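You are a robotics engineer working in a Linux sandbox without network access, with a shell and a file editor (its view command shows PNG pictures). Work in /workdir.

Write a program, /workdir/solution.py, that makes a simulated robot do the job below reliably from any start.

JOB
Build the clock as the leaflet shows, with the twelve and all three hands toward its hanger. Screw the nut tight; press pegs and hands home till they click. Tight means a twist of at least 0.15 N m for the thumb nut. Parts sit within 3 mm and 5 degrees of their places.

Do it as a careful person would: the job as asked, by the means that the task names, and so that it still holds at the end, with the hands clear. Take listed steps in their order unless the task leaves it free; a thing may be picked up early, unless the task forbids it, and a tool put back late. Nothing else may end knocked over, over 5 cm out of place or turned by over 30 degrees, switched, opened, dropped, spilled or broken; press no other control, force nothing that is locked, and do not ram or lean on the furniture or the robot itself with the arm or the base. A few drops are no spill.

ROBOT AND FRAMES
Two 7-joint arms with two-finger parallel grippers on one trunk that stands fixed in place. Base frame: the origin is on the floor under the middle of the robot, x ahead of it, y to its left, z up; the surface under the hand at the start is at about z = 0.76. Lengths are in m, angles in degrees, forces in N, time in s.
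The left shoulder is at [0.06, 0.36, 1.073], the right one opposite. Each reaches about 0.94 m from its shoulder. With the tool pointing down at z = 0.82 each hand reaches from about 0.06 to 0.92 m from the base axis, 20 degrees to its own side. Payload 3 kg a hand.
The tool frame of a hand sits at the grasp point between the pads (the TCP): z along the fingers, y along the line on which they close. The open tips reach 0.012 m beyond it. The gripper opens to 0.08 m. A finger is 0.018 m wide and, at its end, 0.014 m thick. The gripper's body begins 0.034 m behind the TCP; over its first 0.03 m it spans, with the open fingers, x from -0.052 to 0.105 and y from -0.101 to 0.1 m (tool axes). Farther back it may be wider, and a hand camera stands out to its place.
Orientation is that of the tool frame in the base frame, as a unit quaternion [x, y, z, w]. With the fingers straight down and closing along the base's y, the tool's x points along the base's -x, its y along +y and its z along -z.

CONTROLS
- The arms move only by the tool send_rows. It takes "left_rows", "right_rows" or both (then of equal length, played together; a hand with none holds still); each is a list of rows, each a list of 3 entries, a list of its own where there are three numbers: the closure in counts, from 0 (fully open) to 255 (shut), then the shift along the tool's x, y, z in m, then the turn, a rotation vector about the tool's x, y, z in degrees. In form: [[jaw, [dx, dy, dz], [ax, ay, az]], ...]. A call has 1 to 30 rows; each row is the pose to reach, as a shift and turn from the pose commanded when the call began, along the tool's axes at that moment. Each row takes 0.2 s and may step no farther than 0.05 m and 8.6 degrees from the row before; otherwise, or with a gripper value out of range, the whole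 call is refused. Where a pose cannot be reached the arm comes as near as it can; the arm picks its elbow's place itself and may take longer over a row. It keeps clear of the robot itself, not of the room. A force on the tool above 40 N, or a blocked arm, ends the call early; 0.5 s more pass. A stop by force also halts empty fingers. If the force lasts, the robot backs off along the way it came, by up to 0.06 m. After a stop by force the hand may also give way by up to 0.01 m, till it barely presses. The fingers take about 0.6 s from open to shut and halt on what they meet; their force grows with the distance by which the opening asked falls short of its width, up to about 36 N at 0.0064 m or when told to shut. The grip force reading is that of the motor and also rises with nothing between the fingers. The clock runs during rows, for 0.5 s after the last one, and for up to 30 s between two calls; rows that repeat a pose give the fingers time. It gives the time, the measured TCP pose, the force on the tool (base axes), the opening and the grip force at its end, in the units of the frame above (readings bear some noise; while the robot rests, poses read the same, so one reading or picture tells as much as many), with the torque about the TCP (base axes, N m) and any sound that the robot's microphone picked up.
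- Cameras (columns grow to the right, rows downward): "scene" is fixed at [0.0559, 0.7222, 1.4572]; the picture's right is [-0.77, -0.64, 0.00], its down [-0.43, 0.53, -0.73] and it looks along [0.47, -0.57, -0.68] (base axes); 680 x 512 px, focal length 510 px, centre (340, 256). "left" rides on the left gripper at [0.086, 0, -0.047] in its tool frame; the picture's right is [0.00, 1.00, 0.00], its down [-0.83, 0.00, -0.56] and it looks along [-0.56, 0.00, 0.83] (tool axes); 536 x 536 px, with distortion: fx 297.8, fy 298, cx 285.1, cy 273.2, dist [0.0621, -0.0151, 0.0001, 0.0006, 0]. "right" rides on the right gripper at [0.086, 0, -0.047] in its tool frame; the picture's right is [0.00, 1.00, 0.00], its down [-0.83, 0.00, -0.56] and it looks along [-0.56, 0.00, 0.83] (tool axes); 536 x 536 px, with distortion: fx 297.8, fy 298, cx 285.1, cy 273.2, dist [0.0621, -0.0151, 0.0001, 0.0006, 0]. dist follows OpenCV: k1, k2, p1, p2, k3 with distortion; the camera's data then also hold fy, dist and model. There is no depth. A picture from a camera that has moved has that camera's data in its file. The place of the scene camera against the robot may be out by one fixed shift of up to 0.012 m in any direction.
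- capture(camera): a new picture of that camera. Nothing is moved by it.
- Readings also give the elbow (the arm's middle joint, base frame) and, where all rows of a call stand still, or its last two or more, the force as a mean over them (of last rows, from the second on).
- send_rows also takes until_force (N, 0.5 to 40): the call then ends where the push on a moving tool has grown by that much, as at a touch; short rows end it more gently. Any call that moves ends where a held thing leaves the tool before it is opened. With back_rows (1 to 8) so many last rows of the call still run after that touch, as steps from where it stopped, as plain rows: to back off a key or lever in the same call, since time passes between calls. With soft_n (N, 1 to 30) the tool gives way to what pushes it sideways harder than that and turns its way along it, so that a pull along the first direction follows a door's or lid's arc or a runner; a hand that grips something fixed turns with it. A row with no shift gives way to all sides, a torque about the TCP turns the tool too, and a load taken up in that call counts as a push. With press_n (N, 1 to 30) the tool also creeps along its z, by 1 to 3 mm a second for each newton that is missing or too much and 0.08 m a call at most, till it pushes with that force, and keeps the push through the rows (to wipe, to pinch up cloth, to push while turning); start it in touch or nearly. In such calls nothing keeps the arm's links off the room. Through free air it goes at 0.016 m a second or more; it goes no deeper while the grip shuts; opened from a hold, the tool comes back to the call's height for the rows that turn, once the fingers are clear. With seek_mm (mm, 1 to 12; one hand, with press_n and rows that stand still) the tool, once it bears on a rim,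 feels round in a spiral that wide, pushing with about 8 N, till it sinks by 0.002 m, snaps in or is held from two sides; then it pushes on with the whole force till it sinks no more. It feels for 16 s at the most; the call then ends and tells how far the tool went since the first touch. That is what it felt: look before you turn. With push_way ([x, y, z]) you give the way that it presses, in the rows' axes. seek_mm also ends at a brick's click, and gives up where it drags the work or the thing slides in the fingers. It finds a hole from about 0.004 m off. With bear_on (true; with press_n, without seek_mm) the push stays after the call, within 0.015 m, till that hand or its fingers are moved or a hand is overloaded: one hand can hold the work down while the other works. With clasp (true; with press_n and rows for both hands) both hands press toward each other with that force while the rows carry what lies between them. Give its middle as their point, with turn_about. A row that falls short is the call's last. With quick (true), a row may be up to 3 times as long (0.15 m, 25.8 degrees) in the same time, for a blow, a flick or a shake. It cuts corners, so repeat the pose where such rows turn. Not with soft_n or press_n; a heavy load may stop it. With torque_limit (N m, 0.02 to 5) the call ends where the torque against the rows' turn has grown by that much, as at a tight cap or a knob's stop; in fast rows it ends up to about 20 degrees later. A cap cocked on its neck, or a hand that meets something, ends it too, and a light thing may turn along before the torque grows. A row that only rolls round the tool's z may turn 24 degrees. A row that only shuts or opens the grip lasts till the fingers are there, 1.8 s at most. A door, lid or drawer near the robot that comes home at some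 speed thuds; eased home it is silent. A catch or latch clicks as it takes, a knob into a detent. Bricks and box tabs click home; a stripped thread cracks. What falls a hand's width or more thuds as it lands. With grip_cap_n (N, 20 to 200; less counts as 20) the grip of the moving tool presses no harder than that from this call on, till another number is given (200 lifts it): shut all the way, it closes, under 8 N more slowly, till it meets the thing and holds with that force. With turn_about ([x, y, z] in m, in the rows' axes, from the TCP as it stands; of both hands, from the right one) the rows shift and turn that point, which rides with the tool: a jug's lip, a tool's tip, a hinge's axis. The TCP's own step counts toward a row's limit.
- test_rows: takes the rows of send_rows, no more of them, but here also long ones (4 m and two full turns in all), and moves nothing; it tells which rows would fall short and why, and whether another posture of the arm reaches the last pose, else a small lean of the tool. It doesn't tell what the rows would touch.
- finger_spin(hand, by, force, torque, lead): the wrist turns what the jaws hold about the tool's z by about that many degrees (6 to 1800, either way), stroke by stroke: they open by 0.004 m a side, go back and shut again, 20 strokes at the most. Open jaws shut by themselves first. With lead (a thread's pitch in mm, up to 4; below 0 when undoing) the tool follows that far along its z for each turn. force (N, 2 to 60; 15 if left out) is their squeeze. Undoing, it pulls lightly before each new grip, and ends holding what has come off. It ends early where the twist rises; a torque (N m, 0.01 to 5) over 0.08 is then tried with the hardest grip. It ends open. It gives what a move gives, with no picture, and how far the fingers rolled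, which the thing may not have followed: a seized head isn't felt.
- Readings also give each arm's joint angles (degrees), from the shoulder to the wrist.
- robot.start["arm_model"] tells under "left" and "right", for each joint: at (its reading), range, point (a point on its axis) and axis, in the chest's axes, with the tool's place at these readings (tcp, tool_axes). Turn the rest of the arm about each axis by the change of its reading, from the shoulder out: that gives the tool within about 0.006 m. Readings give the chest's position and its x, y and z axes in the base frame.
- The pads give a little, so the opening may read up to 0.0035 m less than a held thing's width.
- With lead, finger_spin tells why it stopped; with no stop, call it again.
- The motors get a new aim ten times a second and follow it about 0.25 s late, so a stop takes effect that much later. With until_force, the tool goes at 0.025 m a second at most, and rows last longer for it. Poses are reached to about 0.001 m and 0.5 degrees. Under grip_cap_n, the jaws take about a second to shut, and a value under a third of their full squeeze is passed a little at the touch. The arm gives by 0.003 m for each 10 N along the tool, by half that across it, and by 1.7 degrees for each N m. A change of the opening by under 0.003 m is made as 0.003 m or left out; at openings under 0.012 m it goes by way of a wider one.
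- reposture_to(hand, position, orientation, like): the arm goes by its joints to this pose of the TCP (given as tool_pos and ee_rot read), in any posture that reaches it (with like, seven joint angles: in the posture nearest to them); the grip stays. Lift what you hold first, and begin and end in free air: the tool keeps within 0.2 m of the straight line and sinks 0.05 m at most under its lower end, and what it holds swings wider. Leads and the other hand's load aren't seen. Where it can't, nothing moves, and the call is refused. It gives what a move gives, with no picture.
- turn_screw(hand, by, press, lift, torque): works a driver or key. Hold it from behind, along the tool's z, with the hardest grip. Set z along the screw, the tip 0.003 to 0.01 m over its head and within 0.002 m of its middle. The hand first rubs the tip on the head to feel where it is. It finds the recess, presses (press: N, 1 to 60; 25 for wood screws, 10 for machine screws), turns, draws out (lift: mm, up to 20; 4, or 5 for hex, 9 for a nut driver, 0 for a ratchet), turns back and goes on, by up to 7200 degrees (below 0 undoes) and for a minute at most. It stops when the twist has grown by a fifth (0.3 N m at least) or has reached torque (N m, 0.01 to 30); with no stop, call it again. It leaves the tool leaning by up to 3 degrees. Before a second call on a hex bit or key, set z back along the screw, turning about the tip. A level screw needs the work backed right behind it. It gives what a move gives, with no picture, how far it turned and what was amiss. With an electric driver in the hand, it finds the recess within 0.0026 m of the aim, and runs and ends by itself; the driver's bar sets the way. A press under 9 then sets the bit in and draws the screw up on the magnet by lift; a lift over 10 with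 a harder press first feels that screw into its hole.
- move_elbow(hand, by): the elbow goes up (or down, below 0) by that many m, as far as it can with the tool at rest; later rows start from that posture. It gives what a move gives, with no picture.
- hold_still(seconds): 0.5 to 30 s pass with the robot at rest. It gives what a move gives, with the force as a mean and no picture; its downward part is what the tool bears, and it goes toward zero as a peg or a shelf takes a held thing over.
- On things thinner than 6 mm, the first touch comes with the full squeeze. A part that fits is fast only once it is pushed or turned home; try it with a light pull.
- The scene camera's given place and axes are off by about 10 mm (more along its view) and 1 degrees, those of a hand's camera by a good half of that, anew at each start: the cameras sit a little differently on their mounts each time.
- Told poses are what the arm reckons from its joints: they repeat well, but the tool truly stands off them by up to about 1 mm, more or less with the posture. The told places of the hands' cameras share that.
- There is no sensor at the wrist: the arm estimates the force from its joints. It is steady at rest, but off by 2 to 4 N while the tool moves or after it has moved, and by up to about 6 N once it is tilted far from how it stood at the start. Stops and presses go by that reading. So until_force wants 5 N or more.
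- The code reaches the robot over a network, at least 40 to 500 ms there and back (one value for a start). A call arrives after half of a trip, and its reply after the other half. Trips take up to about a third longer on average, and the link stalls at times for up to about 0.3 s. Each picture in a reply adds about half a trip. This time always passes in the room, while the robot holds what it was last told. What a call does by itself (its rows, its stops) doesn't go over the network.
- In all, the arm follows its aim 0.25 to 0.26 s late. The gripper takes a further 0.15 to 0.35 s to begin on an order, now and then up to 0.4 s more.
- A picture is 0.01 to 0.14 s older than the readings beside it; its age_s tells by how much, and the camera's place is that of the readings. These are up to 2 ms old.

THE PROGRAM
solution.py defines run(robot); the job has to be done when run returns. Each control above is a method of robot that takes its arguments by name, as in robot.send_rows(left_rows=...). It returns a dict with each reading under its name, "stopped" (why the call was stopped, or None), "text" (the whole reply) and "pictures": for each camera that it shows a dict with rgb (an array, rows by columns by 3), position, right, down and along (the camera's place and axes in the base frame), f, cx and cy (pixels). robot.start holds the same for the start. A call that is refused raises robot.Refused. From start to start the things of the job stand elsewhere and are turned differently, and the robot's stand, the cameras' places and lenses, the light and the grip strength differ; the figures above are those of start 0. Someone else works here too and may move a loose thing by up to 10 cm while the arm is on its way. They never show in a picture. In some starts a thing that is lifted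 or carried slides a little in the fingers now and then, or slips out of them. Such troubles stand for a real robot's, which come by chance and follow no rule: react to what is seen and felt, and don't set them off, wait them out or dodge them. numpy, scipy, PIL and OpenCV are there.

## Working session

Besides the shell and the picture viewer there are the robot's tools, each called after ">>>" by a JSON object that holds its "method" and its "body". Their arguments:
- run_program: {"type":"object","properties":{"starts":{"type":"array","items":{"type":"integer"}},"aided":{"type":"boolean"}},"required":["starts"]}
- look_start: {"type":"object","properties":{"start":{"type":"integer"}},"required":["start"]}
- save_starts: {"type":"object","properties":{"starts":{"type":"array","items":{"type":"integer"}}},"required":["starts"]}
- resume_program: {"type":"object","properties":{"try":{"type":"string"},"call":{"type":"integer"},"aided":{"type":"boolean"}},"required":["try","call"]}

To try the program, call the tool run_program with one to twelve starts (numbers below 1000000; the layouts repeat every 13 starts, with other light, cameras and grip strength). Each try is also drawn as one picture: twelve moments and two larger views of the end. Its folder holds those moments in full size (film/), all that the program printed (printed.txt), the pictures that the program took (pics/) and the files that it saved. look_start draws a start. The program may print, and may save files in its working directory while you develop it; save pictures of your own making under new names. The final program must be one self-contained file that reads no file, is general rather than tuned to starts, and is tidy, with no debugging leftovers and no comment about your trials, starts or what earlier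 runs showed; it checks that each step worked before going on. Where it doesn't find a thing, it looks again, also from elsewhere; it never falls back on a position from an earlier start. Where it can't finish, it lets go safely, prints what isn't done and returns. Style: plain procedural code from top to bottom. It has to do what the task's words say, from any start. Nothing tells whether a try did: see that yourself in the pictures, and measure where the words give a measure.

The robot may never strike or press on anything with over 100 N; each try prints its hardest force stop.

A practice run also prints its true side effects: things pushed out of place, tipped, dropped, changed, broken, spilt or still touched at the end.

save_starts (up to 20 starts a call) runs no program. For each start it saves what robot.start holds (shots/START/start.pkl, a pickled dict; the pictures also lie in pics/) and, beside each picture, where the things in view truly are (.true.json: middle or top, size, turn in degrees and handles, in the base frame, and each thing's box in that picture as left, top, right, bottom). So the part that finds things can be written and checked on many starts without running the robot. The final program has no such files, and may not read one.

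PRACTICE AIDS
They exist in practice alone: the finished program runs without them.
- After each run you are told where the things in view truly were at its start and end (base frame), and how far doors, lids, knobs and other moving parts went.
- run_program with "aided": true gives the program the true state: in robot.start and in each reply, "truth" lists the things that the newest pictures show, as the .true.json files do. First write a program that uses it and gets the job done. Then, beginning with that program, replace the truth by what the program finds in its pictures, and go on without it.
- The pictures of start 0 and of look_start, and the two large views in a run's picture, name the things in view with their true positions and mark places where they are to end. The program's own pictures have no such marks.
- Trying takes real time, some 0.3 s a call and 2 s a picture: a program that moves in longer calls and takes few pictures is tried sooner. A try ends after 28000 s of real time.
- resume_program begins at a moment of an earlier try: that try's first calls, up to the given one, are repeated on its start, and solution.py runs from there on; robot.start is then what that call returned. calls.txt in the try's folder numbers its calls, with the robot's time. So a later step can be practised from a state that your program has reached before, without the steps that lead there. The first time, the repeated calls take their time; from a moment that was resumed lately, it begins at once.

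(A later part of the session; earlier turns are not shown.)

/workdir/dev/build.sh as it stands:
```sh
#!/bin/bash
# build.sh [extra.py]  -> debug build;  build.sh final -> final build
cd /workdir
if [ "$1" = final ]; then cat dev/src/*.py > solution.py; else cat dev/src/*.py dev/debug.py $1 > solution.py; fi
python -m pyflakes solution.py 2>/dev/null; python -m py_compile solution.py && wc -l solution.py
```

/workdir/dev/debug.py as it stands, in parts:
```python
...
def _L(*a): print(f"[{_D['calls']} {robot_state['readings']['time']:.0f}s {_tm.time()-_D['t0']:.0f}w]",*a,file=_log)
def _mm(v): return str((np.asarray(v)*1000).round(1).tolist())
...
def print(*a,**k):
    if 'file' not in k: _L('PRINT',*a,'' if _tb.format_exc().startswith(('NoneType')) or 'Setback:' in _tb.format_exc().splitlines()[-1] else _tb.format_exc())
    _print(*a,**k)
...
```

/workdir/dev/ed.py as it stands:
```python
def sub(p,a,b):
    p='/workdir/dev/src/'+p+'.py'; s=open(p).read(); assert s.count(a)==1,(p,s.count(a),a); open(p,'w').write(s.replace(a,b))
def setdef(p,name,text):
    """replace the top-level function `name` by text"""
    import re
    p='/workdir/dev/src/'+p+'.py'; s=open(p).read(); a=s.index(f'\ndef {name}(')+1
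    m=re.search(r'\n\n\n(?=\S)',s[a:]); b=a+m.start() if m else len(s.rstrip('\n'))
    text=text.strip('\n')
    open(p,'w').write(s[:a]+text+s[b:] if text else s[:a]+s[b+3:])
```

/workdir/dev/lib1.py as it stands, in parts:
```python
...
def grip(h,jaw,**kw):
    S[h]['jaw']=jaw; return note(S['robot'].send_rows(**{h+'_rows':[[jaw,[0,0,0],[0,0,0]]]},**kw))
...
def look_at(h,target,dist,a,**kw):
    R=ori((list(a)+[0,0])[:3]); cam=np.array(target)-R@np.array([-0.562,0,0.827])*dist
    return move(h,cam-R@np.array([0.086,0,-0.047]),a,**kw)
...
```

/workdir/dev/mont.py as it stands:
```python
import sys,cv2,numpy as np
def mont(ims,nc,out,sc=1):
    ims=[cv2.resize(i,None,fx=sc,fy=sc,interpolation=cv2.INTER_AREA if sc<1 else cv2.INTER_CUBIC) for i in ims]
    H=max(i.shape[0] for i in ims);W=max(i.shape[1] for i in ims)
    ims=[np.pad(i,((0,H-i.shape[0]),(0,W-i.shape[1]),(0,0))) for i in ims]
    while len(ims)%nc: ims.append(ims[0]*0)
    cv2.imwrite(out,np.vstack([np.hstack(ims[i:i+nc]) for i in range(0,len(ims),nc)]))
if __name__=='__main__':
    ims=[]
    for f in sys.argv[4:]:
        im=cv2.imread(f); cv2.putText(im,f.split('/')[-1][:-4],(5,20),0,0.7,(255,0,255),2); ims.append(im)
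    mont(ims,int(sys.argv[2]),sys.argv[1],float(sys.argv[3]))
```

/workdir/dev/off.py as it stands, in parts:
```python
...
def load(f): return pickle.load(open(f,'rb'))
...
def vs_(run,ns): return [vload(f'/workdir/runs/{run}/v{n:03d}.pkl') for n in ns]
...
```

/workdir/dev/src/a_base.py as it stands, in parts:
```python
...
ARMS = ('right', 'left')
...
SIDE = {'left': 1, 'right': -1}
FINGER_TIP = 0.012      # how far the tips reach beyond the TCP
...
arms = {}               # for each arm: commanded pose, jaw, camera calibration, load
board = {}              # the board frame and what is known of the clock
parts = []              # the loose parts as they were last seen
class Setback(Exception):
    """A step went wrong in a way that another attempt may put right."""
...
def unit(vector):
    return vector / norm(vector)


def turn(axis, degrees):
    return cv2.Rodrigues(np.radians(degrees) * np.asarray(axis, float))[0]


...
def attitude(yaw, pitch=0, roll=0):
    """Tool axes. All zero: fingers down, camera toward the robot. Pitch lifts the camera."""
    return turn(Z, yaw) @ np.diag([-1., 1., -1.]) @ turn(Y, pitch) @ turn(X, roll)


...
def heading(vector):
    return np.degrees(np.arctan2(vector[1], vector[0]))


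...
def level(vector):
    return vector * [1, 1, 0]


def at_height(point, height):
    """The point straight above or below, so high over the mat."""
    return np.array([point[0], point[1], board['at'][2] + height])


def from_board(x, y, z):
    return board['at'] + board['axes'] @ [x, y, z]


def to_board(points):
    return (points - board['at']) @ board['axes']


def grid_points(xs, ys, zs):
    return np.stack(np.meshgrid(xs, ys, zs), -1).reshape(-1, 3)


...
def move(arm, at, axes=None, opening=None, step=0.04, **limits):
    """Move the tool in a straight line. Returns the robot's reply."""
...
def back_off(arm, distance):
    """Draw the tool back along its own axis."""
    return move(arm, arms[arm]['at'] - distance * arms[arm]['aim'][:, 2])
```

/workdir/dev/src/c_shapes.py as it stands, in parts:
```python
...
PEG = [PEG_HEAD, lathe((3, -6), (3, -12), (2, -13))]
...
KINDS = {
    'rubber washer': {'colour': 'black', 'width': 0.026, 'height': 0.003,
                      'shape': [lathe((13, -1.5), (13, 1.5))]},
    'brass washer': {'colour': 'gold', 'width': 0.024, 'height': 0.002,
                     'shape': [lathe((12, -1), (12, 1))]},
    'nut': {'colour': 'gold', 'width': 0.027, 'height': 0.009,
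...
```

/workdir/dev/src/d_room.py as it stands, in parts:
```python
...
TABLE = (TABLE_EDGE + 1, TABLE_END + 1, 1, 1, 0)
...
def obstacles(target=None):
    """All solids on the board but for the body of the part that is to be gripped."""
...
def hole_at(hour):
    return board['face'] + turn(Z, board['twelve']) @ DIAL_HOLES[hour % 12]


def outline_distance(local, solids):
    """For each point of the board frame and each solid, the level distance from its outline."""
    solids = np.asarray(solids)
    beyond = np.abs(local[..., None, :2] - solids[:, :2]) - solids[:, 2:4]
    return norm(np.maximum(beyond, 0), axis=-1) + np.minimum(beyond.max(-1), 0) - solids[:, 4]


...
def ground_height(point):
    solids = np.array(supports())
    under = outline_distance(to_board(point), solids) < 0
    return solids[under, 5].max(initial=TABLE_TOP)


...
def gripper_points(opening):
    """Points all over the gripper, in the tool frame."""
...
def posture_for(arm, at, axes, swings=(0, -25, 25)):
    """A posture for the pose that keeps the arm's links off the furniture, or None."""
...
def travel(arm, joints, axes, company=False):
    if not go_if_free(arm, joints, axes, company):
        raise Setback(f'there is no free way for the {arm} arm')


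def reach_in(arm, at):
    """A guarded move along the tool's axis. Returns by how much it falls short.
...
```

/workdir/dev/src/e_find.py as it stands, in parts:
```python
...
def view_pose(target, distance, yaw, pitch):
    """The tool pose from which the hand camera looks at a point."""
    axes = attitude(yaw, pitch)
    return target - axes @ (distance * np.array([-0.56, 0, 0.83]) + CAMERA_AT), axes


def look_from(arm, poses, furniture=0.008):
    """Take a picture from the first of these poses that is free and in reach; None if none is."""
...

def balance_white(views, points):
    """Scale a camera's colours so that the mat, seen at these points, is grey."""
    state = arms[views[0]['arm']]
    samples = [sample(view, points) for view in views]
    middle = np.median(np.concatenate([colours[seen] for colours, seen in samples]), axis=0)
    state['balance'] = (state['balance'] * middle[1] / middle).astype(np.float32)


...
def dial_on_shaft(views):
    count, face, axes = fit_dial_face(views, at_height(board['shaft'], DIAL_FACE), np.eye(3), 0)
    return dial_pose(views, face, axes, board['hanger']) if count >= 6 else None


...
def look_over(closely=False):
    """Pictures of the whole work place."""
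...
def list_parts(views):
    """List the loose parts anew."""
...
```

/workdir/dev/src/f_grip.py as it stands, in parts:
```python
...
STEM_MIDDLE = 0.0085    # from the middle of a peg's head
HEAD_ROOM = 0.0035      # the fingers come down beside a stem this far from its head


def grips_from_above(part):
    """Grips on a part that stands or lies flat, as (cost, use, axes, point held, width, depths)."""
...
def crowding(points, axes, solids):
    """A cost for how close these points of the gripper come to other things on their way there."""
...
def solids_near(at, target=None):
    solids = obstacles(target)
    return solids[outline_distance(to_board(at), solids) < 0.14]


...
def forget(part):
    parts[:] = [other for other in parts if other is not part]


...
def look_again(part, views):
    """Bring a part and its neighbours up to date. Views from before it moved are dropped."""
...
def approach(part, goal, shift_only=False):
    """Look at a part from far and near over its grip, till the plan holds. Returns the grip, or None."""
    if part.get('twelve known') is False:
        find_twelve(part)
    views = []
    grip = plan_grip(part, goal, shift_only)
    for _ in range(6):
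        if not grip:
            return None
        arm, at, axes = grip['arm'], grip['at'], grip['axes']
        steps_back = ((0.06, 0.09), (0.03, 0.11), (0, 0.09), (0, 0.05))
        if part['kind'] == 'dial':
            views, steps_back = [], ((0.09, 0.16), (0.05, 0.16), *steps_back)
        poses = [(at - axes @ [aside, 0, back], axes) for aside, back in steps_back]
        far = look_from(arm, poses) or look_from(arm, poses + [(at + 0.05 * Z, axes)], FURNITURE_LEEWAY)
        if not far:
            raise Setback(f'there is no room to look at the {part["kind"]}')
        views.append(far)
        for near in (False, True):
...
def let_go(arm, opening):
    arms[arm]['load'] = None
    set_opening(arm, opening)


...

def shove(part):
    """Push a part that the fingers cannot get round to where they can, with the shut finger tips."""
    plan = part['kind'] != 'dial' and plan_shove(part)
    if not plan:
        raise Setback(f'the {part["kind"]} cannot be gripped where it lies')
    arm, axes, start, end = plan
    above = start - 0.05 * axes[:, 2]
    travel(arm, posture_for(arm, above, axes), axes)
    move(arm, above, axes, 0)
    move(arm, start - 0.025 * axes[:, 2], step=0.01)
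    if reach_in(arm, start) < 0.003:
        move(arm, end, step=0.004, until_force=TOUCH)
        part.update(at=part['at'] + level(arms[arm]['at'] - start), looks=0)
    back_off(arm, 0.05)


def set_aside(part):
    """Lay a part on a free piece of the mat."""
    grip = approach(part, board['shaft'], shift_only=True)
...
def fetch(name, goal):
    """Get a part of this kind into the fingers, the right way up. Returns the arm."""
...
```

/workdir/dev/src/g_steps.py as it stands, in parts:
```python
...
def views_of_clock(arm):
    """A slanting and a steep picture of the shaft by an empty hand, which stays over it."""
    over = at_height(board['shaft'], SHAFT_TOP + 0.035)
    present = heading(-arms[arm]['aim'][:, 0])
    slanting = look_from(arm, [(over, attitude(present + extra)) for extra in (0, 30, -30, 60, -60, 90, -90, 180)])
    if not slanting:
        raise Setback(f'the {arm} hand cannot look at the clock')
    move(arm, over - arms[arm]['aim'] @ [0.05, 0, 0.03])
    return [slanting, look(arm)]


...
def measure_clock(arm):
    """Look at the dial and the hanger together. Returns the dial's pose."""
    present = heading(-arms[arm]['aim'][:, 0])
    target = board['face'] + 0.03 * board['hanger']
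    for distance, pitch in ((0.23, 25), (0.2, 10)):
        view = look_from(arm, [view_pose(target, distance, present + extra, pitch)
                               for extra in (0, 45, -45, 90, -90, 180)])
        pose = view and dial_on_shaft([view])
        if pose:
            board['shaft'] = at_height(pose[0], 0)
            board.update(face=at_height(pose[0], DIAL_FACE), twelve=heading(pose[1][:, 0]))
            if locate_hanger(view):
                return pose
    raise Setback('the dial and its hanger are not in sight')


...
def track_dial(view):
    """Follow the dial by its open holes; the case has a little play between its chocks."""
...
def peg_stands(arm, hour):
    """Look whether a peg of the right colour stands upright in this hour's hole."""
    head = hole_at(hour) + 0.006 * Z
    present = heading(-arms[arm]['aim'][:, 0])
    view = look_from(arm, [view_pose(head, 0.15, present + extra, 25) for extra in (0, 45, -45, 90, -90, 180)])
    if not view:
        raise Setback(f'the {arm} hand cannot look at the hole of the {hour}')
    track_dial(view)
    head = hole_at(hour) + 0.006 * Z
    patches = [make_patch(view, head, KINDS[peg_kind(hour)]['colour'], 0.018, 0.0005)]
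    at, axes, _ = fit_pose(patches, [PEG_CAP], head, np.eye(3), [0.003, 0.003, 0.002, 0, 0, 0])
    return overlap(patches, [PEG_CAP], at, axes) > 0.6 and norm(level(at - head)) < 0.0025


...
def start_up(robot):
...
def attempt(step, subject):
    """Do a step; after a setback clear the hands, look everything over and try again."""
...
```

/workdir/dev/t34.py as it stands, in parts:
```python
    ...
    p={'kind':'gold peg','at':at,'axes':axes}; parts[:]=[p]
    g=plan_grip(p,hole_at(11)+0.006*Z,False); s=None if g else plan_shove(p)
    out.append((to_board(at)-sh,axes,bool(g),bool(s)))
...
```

```bash
cd /workdir/dev; python - <<'E'
from ed import *
setdef('f_grip','plan_shove','''
def pushes(part, bearing):
    """Ways to push a part from behind with the shut fingers, as (cost, axes, start, stroke)."""
    way, ground = turn(Z, bearing) @ X, ground_height(part['at'])
    radius = KINDS[part['kind']]['width'] / 2 + 0.004 * ('peg' in part['kind'])
    for yaw, half in SHUT_TIPS:
        for pitch, roll in ((0, 0), (20, 0), (-15, 0), (0, 20), (0, -20)):
            axes = attitude(bearing + yaw, pitch, roll)
            behind = part['at'] - way * (radius + half + 0.002) - FINGER_TIP * axes[:, 2]
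            for lift in (0.002, 0.005):
                start = at_height(behind, ground + lift - (gripper_points(0) @ axes[2]).min())
                yield (abs(pitch) + abs(roll)) / 20 + 200 * lift, axes, start, 0.037 * way


def rolls(part, bearing):
    """Ways to roll a lying peg, or to upset a standing one, under the shut finger tips; in the same form."""
    way, axis = turn(Z, bearing) @ X, part['axes'][:, 2]
    lies, across = abs(axis[2]) < 0.3, np.cross(Z, way)
    if 'peg' not in part['kind'] or axis[2] > 0.3 or lies and abs(axis @ way) > 0.45:
        return
    outline = np.concatenate(PEG) @ part['axes'].T + part['at']
    for lean in (0, 15, 30):
        tilt = turn(across, lean)
        onward, up = tilt @ way, tilt @ Z
        top = outline[outline @ up > (outline @ up).max() - 0.001].mean(0)
        for yaw, half in SHUT_TIPS:
            for lap, aside, _ in grid_points([0.003, 0.005, 0.008, 0.012], np.linspace(-1, 1, 5), [0]):
                start = top + (FINGER_TIP - 0.0018) * up + (half - lap) * onward + aside * (0.022 - half) * across
                stroke = (lap - 0.001 if lies else 0.008) * (way + onward)
                yield (8 - 300 * lap + lean / 20 + abs(aside) + 3 * abs(axis @ way),
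                       tilt @ attitude(bearing + yaw), start, stroke)


def plan_shove(part):
    """The best way to shove a part toward open ground, as (arm, axes, start, end); or None."""
    at = part['at']
    before = solids_near(at, part)
    forget(part)
    after = solids_near(at)
    parts.append(part)
    standing = after[after[:, 5] > ground_height(at) + 0.002]
    plans = []
    for bearing in range(0, 360, 15) if part['kind'] != 'dial' else ():
        track = to_board(at + np.outer([0.008, 0.016, 0.024, 0.035], turn(Z, bearing) @ X))
        rooms = outline_distance(track, standing).min(1, initial=0.04)
        edge = -outline_distance(track[-1], [TABLE])[0]
        if rooms.min() < 0.005 or edge < 0.03:
            continue
        for cost, axes, start, stroke in (*pushes(part, bearing), *rolls(part, bearing)):
            points = gripper_points(0) @ axes.T + start
            cost += crowding(points, axes, before) - 150 * min(rooms[-1], edge - 0.02, 0.03)
            if cost < np.inf:
                cost += crowding(np.concatenate([points + stroke * third / 3 for third in (1, 2, 3)]), axes, after)
                plans.append((cost, axes, start, start + stroke))
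    for cost, axes, start, end in sorted(plans, key=lambda plan: plan[0])[:100]:
        for arm in sorted(ARMS, key=lambda arm: -SIDE[arm] * at[1]) if cost < np.inf else ():
            if all(posture_for(arm, stop, axes) is not None for stop in (start - 0.05 * axes[:, 2], start, end)):
                return arm, axes, start, end
    return None
''')
setdef('f_grip','shove','''
def shove(part):
    """Bring a part that the fingers cannot get round to where they can, with the shut finger tips."""
    plan = plan_shove(part)
    if not plan:
        raise Setback(f'the {part["kind"]} cannot be gripped where it lies')
    arm, axes, start, end = plan
    above = start - 0.05 * axes[:, 2]
    travel(arm, posture_for(arm, above, axes), axes)
    move(arm, above, axes, 0)
    move(arm, start - 0.025 * axes[:, 2], step=0.01)
    if reach_in(arm, start) < 0.003:
        move(arm, start)
        move(arm, end, step=0.002, until_force=12)
        part['at'] = part['at'] + 0.7 * level(arms[arm]['at'] - start)
    back_off(arm, 0.05)
    look_again(part, [look_at(arm, part['at'] + 0.02 * unit(level(end - start)), 0.18, 30)])
''')
sub('f_grip','''HEAD_ROOM = 0.0035      # the fingers come down beside a stem this far from its head
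''','''HEAD_ROOM = 0.0035      # the fingers come down beside a stem this far from its head
AWKWARD = 17            # rather than by a grip of this cost, a part is moved by a shove
SHUT_TIPS = ((0, 0.009), (90, 0.014), (180, 0.009), (270, 0.014))       # half their size, by the tool's yaw
''')
sub('f_grip','''        if not grip:
            return None
        arm, at, axes = grip['arm'], grip['at'], grip['axes']
        steps_back''','''        if not grip or grip['cost'] > AWKWARD and plan_shove(part):
            return None
        arm, at, axes = grip['arm'], grip['at'], grip['axes']
        steps_back''')
sub('e_find','''def balance_white(''','''def look_at(arm, target, distance, pitch):
    """Take a picture of a point, turning the hand no more than it must."""
    present = heading(-arms[arm]['aim'][:, 0])
    view = look_from(arm, [view_pose(target, distance + more, present + extra, pitch)
                           for more in (0, 0.04) for extra in (0, 45, -45, 90, -90, 180)])
    if not view:
        raise Setback(f'the {arm} hand has no room to look')
    return view


def balance_white(''')
sub('g_steps','''    head = hole_at(hour) + 0.006 * Z
    present = heading(-arms[arm]['aim'][:, 0])
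    view = look_from(arm, [view_pose(head, 0.15, present + extra, 25) for extra in (0, 45, -45, 90, -90, 180)])
    if not view:
        raise Setback(f'the {arm} hand cannot look at the hole of the {hour}')
    track_dial(view)
''','''    view = look_at(arm, hole_at(hour) + 0.006 * Z, 0.15, 25)
    track_dial(view)
''')
sub('g_steps','''    present = heading(-arms[arm]['aim'][:, 0])
    target = board['face'] + 0.03 * board['hanger']
    for distance, pitch in ((0.23, 25), (0.2, 10)):
        view = look_from(arm, [view_pose(target, distance, present + extra, pitch)
                               for extra in (0, 45, -45, 90, -90, 180)])
        pose = view and dial_on_shaft([view])
''','''    for distance, pitch in ((0.23, 25), (0.2, 10)):
        view = look_at(arm, board['face'] + 0.03 * board['hanger'], distance, pitch)
        pose = dial_on_shaft([view])
''')
E
cat > t36.py <<'E'
from off import *
v=vs_('040_start156',[127])[0]
board['failed grips']=[]
sh=to_board(board['shaft'])
def _ypr(R): y,p,r=Rotation.from_matrix(R@np.diag([-1.,1,-1])).as_euler('ZYX',degrees=True); return [round(y),round(p),round(-r)]
for loc,axes,g,s in pickle.load(open(f'/tmp/mc{sys.argv[1]}.pkl','rb')):
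    if g: continue
    p={'kind':'gold peg','at':from_board(*(loc+sh)),'axes':axes}; parts[:]=[p]
    t=time.time(); r=plan_shove(p)
    print((loc*1000).round(),'up' if axes[2,2]<-.5 else round(heading(-axes[:,2])),r and (r[0],_ypr(r[1]),round(heading(r[3]-r[2])),round(1000*norm(r[3]-r[2]))),round(time.time()-t,1),flush=True)
E
(OMP_NUM_THREADS=1 timeout 550 python t36.py 1 > /tmp/m1.txt &  OMP_NUM_THREADS=1 timeout 550 python t36.py 2 > /tmp/m2.txt; wait); cat /tmp/m1.txt /tmp/m2.txt
```

```text
[-84.  59.   7.] 90 ('left', [180, 15, 0], 180, 14) 1.4
[-37. -95.   7.] -178 ('left', [-90, 15, 0], -90, 8) 0.8
[-39. 101.   7.] -108 ('right', [-105, 0, -15], 165, 4) 1.2
[118.  -9.   7.] 51 None 0.0
[-46. -92.   7.] 16 ('left', [-90, 30, 0], -90, 21) 1.1
[-90.  44.   7.] 69 ('right', [-120, 0, -15], 150, 4) 1.5
[ 70. -73.   7.] 13 ('left', [-75, 15, 0], -75, 8) 1.3
[-41. -98.   7.] 82 ('left', [90, 0, 15], 180, 14) 1.5
[88. 45.  6.] up ('left', [-150, 0, 0], 30, 16) 2.3
[ 94. -44.   7.] -6 ('left', [180, 0, 15], -90, 22) 1.4
[ 45. -93.   7.] 51 ('left', [60, 0, -15], -30, 8) 1.5
[91. 44.  7.] 149 ('left', [150, 0, -15], 60, 4) 1.1
[-48.  88.   7.] 68 ('left', [-105, 0, -15], 165, 8) 1.3
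[115.  29.   7.] -60 ('left', [30, 15, 0], 30, 4) 1.1
[122.  -7.   7.] 163 None 0.0
[-118.  -13.    7.] 118 ('left', [180, 20, 0], -90, 37) 0.3
[117.  -5.   6.] up None 0.0
[115.  27.   6.] up ('left', [90, 0, 0], 90, 16) 2.8
[84. 55.  7.] 104 ('left', [-150, -15, 0], 30, 8) 1.3
[-79.  68.   7.] 23 ('left', [-45, 0, 0], 135, 8) 1.7
[116.  22.   7.] -73 ('left', [30, 30, 0], 30, 4) 0.9
[-55. -85.   7.] 127 ('left', [-45, 0, -15], -135, 4) 1.5
[ 47. -88.   6.] up ('left', [105, 0, 0], 15, 16) 2.9
[61. 83.  7.] -71 ('left', [105, 0, -15], 15, 8) 1.6
[96. 38.  7.] 97 ('left', [15, 30, 0], 15, 14) 1.4
[-15. 116.   7.] -153 ('right', [-150, 0, -15], 120, 8) 1.2
[-63.  81.   7.] -115 ('left', [-135, 0, -15], 135, 8) 1.6
[-95.  40.   6.] up ('left', [180, 0, 0], 90, 16) 2.9
[  39. -100.    7.] 6 ('right', [105, -15, 0], -75, 22) 1.1
[-57. -85.   7.] 110 ('left', [-75, 0, -15], -165, 8) 1.6
[ 95. -38.   7.] 4 ('left', [180, 0, 15], -90, 4) 1.2
[-86. -54.   7.] 155 ('left', [-15, 0, -15], -105, 14) 1.5
[-43.  92.   7.] -132 ('right', [-150, 0, -15], 120, 4) 1.0
[117. -35.   7.] -172 ('left', [-90, 0, 0], -90, 22) 1.7
[-42. -99.   7.] -83 ('left', [90, 0, 15], 180, 14) 1.7
[ 39. 101.   7.] -8 ('left', [180, 0, -15], 90, 22) 1.4
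[118.   2.   7.] 129 None 0.0
[40. 95.  6.] up ('left', [-105, 0, 0], 75, 16) 2.8
[ 36. -93.   7.] -5 ('left', [0, 0, -15], -90, 4) 0.8
[122.  15.   7.] 177 None 0.5
[42. 97.  7.] -112 ('left', [-90, 0, 15], 0, 14) 1.0
[ -8. 118.   7.] 23 ('left', [90, 15, 0], 90, 14) 1.8
[121.   4.   7.] 115 None 0.0
[-68.  74.   7.] -155 ('left', [-45, -15, 0], 135, 8) 1.5
[-79. -60.   7.] -90 ('left', [-90, 0, -15], 180, 4) 1.2
[48. 88.  7.] -8 ('left', [-120, -15, 0], 60, 8) 1.3
```

```bash
cd /workdir/dev; cat > x10.py <<'E'

def _truth_near(arm,at):
    v=look_at(arm,at,0.2,30); T=[t for t in v['truth'] if 'peg' in t['name'] and t['centre'][2]<0.79]
    if not T: return None,''
    t=min(T,key=lambda t:norm(np.array(t['centre'])-at)); c=np.array(t['centre']); d=level(c-board['shaft'])
    return c,f"{_mm(d)} r{norm(d)*1000:.0f} yaw{t['yaw']} tilt{t.get('tilt')}"
_handiness=handiness
def handiness(p): return _handiness(p)+30*(norm(level(p['at']-board['shaft']))<0.125)
_shove=shove
def shove(p):
    _L('TRUE before',_truth_near('left',p['at']+0.02*unit(level(p['at']-board['shaft'])))[1]); _shove(p)
def run(robot):
    start_up(robot)
    for s in ((take_stock,None),(secure_edge_pegs,None),(fit_washer,'rubber washer'),(fit_dial,'dial'),(fit_washer,'brass washer'),(screw_nut,'nut')): attempt(*s)
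    rng=np.random.default_rng(int(board['at'][0]*1000+board['at'][1]*7000)%1000)
    corners=list(rng.permutation([-68,-112,68,112,-22,158,-158,22]))
    for hour,ang in zip((1,2,4,5,7,8),corners):
        try:
            arm=fetch('gold peg',hole_at(hour)); out=turn(Z,ang)@X; spot=board['shaft']+0.104*out
            for yaw in (ang+180,ang):
                axes=attitude(yaw); j=posture_for(arm,at_height(spot,0.09),axes)
                if j is not None: break
            travel(arm,j,axes); move(arm,at_height(spot+0.002*out,0.045),step=0.01); let_go(arm,0.024); move(arm,at_height(spot,0.1))
            c,s=_truth_near(arm,spot+0.02*out); _L('DROPPED',ang,s)
            goal=board['shaft']+0.096*(turn(Z,ang)@X); way=unit(level(goal-c))
            if 0.008<norm(level(goal-c))<0.06 and way@out<-0.4:
                axes=attitude(heading(way)); a=at_height(c-0.025*way,0.015); b=at_height(goal-0.024*way,0.015)
                if crowding(gripper_points(0)@axes.T+b,axes,obstacles())>3 or posture_for(arm,a+0.05*Z,axes) is None: axes=attitude(heading(way)+180)
                if crowding(gripper_points(0)@axes.T+b,axes,obstacles())<5 and posture_for(arm,a+0.05*Z,axes) is not None:
                    travel(arm,posture_for(arm,a+0.05*Z,axes),axes); move(arm,a+0.05*Z,axes,0); move(arm,a,step=0.01,until_force=9); move(arm,b,step=0.003,until_force=7); back_off(arm,0.06)
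                    _L('PUSHED',_truth_near(arm,spot+0.02*out)[1])
            list_parts(look_over())
        except Exception: _L(_tb.format_exc())
        attempt(set_peg,hour)
    attempt(draw_back,None)
E
./build.sh dev/x10.py
```

```text
2525 solution.py
```

>>> {"method": "run_program", "body": {"starts": [1,3,12,10], "aided": true}}

```text
start 1: the program ran to its end; ended at 2037 s after 902 calls; force stops 0; side effects: none; picture: runs/042_start1/film.png
truly, at the start (base frame, m): rubber washer middle [0.645, -0.27, 0.779], turned -90.0 degrees; clock dial middle [0.59, 0.488, 0.778], turned -120.0 degrees; brass washer middle [0.585, -0.27, 0.779], turned -90.0 degrees; thumb nut middle [0.551, -0.198, 0.773], turned 178.0 degrees; gold hour peg middle [0.406, 0.155, 0.767], turned 138.0 degrees; gold hour peg middle [0.746, 0.073, 0.776], turned 64.0 degrees; red hour peg middle [0.658, -0.025, 0.776], turned 118.0 degrees; gold hour peg middle [0.423, -0.057, 0.776], turned -115.0 degrees; gold hour peg middle [0.716, -0.25, 0.776], turned 128.0 degrees; red hour peg middle [0.724, -0.205, 0.776], turned 179.0 degrees; gold hour peg middle [0.558, -0.127, 0.776], turned 151.0 degrees; gold hour peg middle [0.427, 0.087, 0.776], turned 70.0 degrees; red hour peg middle [0.779, -0.101, 0.767], turned -39.0 degrees; gold hour peg middle [0.582, -0.341, 0.767], turned 20.0 degrees; gold hour peg middle [0.63, -0.059, 0.781], turned -90.0 degrees; red hour peg middle [0.764, -0.323, 0.767], turned -14.0 degrees
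truly, at the end (base frame, m): clock dial middle [0.571, 0.1, 0.807], turned -91.0 degrees; thumb nut middle [0.571, 0.1, 0.822], turned -113.0 degrees; gold hour peg middle [0.606, 0.037, 0.809], turned 131.0 degrees; gold hour peg middle [0.746, 0.07, 0.776], turned -96.0 degrees; red hour peg middle [0.658, -0.025, 0.776], turned 118.0 degrees; gold hour peg middle [0.424, -0.057, 0.776], turned -115.0 degrees; gold hour peg middle [0.716, -0.25, 0.776], turned 128.0 degrees; red hour peg middle [0.724, -0.205, 0.776], turned 179.0 degrees; gold hour peg middle [0.669, 0.141, 0.778], turned 98.0 degrees; gold hour peg middle [0.508, 0.065, 0.808], turned -167.0 degrees; red hour peg middle [0.779, -0.101, 0.767], turned -39.0 degrees; gold hour peg middle [0.582, -0.341, 0.767], turned 20.0 degrees; gold hour peg middle [0.535, 0.038, 0.809], turned 133.0 degrees; red hour peg middle [0.764, -0.323, 0.767], turned -14.0 degrees; hour hand middle [0.505, -0.061, 0.773], turned -180.0 degrees; minute hand middle [0.48, -0.174, 0.773], turned -176.0 degrees
Setback: the gold peg cannot be gripped where it lies.
Setback: the gold peg cannot be gripped where it lies.
Setback: the gold peg cannot be gripped where it lies.
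Setback: the gold peg cannot be gripped where it lies.
Setback: the gold peg cannot be gripped where it lies.
Setback: the gold peg cannot be gripped where it lies.
Setback: the gold peg cannot be gripped where it lies.
Setback: the gold peg cannot be gripped where it lies.
Setback: the gold peg cannot be gripped where it lies.
Setback: the gold peg cannot be gripped where it lies.
Setback: the gold peg cannot be gripped where it lies.
Setback: the gold peg cannot be gripped where it lies.
Setback: the gold peg cannot be gripped where it lies.
Setback: the gold peg cannot be gripped where it lies.
Setback: the gold peg cannot be gripped where it lies.
Setback: the gold peg cannot be gripped where it lies.
Setback: the gold peg cannot be gripped where it lies.
Setback: the gold peg cannot be gripped where it lies.
Setback: the gold peg cannot be gripped where it lies.
Setback: the gold peg cannot be gripped where it lies.
Setback: the gold peg cannot be gripped where it lies.
Setback: the gold peg cannot be gripped where it lies.
Setback: the gold peg cannot be gripped where it lies.
Setback: the gold peg cannot be gripped where it lies.
Setback: the gold peg cannot be gripped where it lies.

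start 3: the program ran to its end; ended at 2181 s after 980 calls; force stops 0; side effects: none; picture: runs/042_start3/film.png
truly, at the start (base frame, m): rubber washer middle [0.645, -0.27, 0.779], turned -90.0 degrees; clock dial middle [0.639, 0.42, 0.778], turned -19.0 degrees; brass washer middle [0.585, -0.27, 0.779], turned -90.0 degrees; thumb nut middle [0.738, -0.249, 0.773], turned -29.0 degrees; gold hour peg middle [0.422, 0.019, 0.776], turned 92.0 degrees; gold hour peg middle [0.741, 0.112, 0.776], turned -58.0 degrees; red hour peg middle [0.46, -0.144, 0.776], turned 141.0 degrees; gold hour peg middle [0.548, -0.141, 0.776], turned -28.0 degrees; gold hour peg middle [0.537, -0.316, 0.776], turned 116.0 degrees; red hour peg middle [0.623, -0.226, 0.776], turned 158.0 degrees; gold hour peg middle [0.63, -0.147, 0.781], turned -90.0 degrees; gold hour peg middle [0.586, -0.103, 0.781], turned -90.0 degrees; red hour peg middle [0.713, -0.02, 0.776], turned -69.0 degrees; gold hour peg middle [0.484, -0.277, 0.776], turned 95.0 degrees; gold hour peg middle [0.427, -0.174, 0.776], turned -105.0 degrees; red hour peg middle [0.716, -0.155, 0.776], turned -3.0 degrees
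truly, at the end (base frame, m): clock dial middle [0.57, 0.1, 0.807], turned -90.0 degrees; brass washer middle [0.571, 0.1, 0.817], turned -90.0 degrees; thumb nut middle [0.57, 0.1, 0.822], turned 129.0 degrees; gold hour peg middle [0.633, 0.064, 0.808], turned 107.0 degrees; gold hour peg middle [0.745, 0.113, 0.776], turned 17.0 degrees; red hour peg middle [0.461, -0.14, 0.776], turned 76.0 degrees; gold hour peg middle [0.534, 0.162, 0.809], turned -135.0 degrees; gold hour peg middle [0.508, 0.064, 0.808], turned -136.0 degrees; red hour peg middle [0.624, -0.222, 0.776], turned 82.0 degrees; gold hour peg middle [0.534, 0.038, 0.809], turned 92.0 degrees; gold hour peg middle [0.606, 0.038, 0.808], turned 162.0 degrees; red hour peg middle [0.717, -0.019, 0.776], turned 16.0 degrees; gold hour peg middle [0.508, 0.136, 0.808], turned -167.0 degrees; gold hour peg middle [0.477, -0.086, 0.776], turned 19.0 degrees; red hour peg middle [0.717, -0.151, 0.776], turned 75.0 degrees; hour hand middle [0.418, 0.114, 0.773], turned 170.0 degrees
Setback: the gold peg cannot be gripped where it lies.
Setback: the gold peg cannot be gripped where it lies.
Setback: the gold peg does not come to lie the right way up.

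start 12: the program ran to its end; ended at 1344 s after 773 calls; force stops 0; side effects: none; picture: runs/042_start12/film.png
truly, at the start (base frame, m): rubber washer middle [0.545, -0.37, 0.779], turned -90.0 degrees; clock dial middle [0.552, 0.344, 0.778], turned -79.0 degrees; brass washer middle [0.485, -0.37, 0.779], turned -90.0 degrees; thumb nut middle [0.594, -0.343, 0.773], turned 160.0 degrees; gold hour peg middle [0.486, -0.159, 0.781], turned -90.0 degrees; gold hour peg middle [0.606, -0.191, 0.776], turned -8.0 degrees; red hour peg middle [0.346, 0.032, 0.776], turned 125.0 degrees; gold hour peg middle [0.486, -0.247, 0.781], turned -90.0 degrees; gold hour peg middle [0.514, -0.463, 0.767], turned -178.0 degrees; red hour peg middle [0.379, -0.36, 0.776], turned 111.0 degrees; gold hour peg middle [0.328, -0.283, 0.776], turned 93.0 degrees; gold hour peg middle [0.486, -0.203, 0.781], turned -90.0 degrees; red hour peg middle [0.703, -0.193, 0.767], turned 112.0 degrees; gold hour peg middle [0.622, -0.413, 0.776], turned 80.0 degrees; gold hour peg middle [0.53, -0.159, 0.781], turned -90.0 degrees; red hour peg middle [0.635, -0.105, 0.776], turned 12.0 degrees
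truly, at the end (base frame, m): clock dial middle [0.471, 0.0, 0.807], turned -91.0 degrees; thumb nut middle [0.471, 0.0, 0.822], turned 171.0 degrees; gold hour peg middle [0.533, -0.036, 0.809], turned -121.0 degrees; gold hour peg middle [0.435, 0.063, 0.808], turned 161.0 degrees; red hour peg middle [0.346, 0.032, 0.776], turned 125.0 degrees; gold hour peg middle [0.424, -0.338, 0.776], turned 166.0 degrees; gold hour peg middle [0.357, 0.053, 0.776], turned -174.0 degrees; red hour peg middle [0.379, -0.36, 0.776], turned 111.0 degrees; gold hour peg middle [0.434, -0.062, 0.808], turned -164.0 degrees; gold hour peg middle [0.506, -0.062, 0.808], turned 29.0 degrees; red hour peg middle [0.703, -0.193, 0.767], turned 112.0 degrees; gold hour peg middle [0.408, -0.035, 0.808], turned -41.0 degrees; gold hour peg middle [0.409, 0.037, 0.808], turned 166.0 degrees; red hour peg middle [0.635, -0.105, 0.776], turned 12.0 degrees; hour hand middle [0.405, -0.161, 0.773], turned 180.0 degrees; minute hand middle [0.405, -0.281, 0.773], turned 180.0 degrees
Setback: the gold peg cannot be gripped where it lies.
Setback: the gold peg is not where it was.

start 10: the program ran to its end; ended at 3159 s after 1454 calls; force stops 0; side effects: none; picture: runs/042_start10/film.png
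truly, at the start (base frame, m): rubber washer middle [0.595, -0.32, 0.779], turned -90.0 degrees; clock dial middle [0.575, 0.285, 0.778], turned 50.0 degrees; brass washer middle [0.535, -0.32, 0.779], turned -90.0 degrees; thumb nut middle [0.48, -0.28, 0.773], turned -75.0 degrees; gold hour peg middle [0.536, -0.109, 0.781], turned -90.0 degrees; gold hour peg middle [0.715, -0.202, 0.767], turned 22.0 degrees; red hour peg middle [0.58, -0.153, 0.781], turned -90.0 degrees; gold hour peg middle [0.383, -0.279, 0.776], turned -29.0 degrees; gold hour peg middle [0.534, -0.28, 0.776], turned 87.0 degrees; red hour peg middle [0.664, -0.239, 0.776], turned 21.0 degrees; gold hour peg middle [0.58, -0.197, 0.781], turned -90.0 degrees; gold hour peg middle [0.359, -0.064, 0.767], turned -114.0 degrees; red hour peg middle [0.674, 0.024, 0.776], turned 134.0 degrees; gold hour peg middle [0.581, -0.39, 0.769], turned -93.0 degrees; gold hour peg middle [0.58, -0.109, 0.781], turned -90.0 degrees; red hour peg middle [0.739, -0.252, 0.767], turned 86.0 degrees
truly, at the end (base frame, m): clock dial middle [0.52, 0.048, 0.807], turned -96.0 degrees; thumb nut middle [0.519, 0.049, 0.822], turned -60.0 degrees; gold hour peg middle [0.534, -0.065, 0.776], turned 70.0 degrees; red hour peg middle [0.58, -0.154, 0.781], turned -90.0 degrees; gold hour peg middle [0.49, 0.114, 0.808], turned 1.0 degrees; gold hour peg middle [0.53, -0.28, 0.776], turned 166.0 degrees; red hour peg middle [0.662, -0.236, 0.776], turned 108.0 degrees; gold hour peg middle [0.578, 0.006, 0.808], turned -74.0 degrees; red hour peg middle [0.671, 0.021, 0.776], turned -143.0 degrees; gold hour peg middle [0.581, -0.39, 0.769], turned -93.0 degrees; red hour peg middle [0.739, -0.252, 0.767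], turned 86.0 degrees; hour hand middle [0.455, -0.112, 0.773], turned 180.0 degrees; minute hand middle [0.45, -0.22, 0.773], turned -115.0 degrees; second hand middle [0.402, 0.377, 0.774], turned 153.0 degrees; clock case middle [0.538, 0.049, 0.81], turned -90.0 degrees
Setback: the rubber washer cannot be gripped where it lies.
Setback: the dial turned with the nut.
Setback: the dial turned with the nut.
Setback: the dial turned with the nut.
Setback: the dial turned with the nut.
Setback: the dial turned with the nut.
Setback: the dial turned with the nut.
Setback: the dial turned with the nut.
Setback: the dial turned with the nut.
Setback: the gold peg slipped out of the fingers.
Setback: the gold peg cannot be gripped where it lies.
Setback: the gold peg cannot be gripped where it lies.
Setback: the gold peg cannot be gripped where it lies.
Setback: the gold peg does not come to lie the right way up.
Setback: the gold peg cannot be gripped where it lies.
Setback: the gold peg cannot be gripped where it lies.
Setback: the gold peg cannot be gripped where it lies.
Setback: the gold peg cannot be gripped where it lies.
Setback: the gold peg cannot be gripped where it lies.
Setback: the gold peg cannot be gripped where it lies.
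Setback: the gold peg cannot be gripped where it lies.
Setback: the gold peg cannot be gripped where it lies.
Setback: the gold peg cannot be gripped where it lies.
Setback: the gold peg cannot be gripped where it lies.
Setback: the gold peg cannot be gripped where it lies.
Setback: the gold peg cannot be gripped where it lies.
Setback: the gold peg cannot be gripped where it lies.
Setback: the gold peg cannot be gripped where it lies.
Setback: the gold peg cannot be gripped where it lies.
Setback: the gold peg cannot be gripped where it lies.
Setback: the gold peg cannot be gripped where it lies.
Setback: the gold peg cannot be gripped where it lies.
Setback: the gold peg cannot be gripped where it lies.
Setback: the gold peg cannot be gripped where it lies.
```

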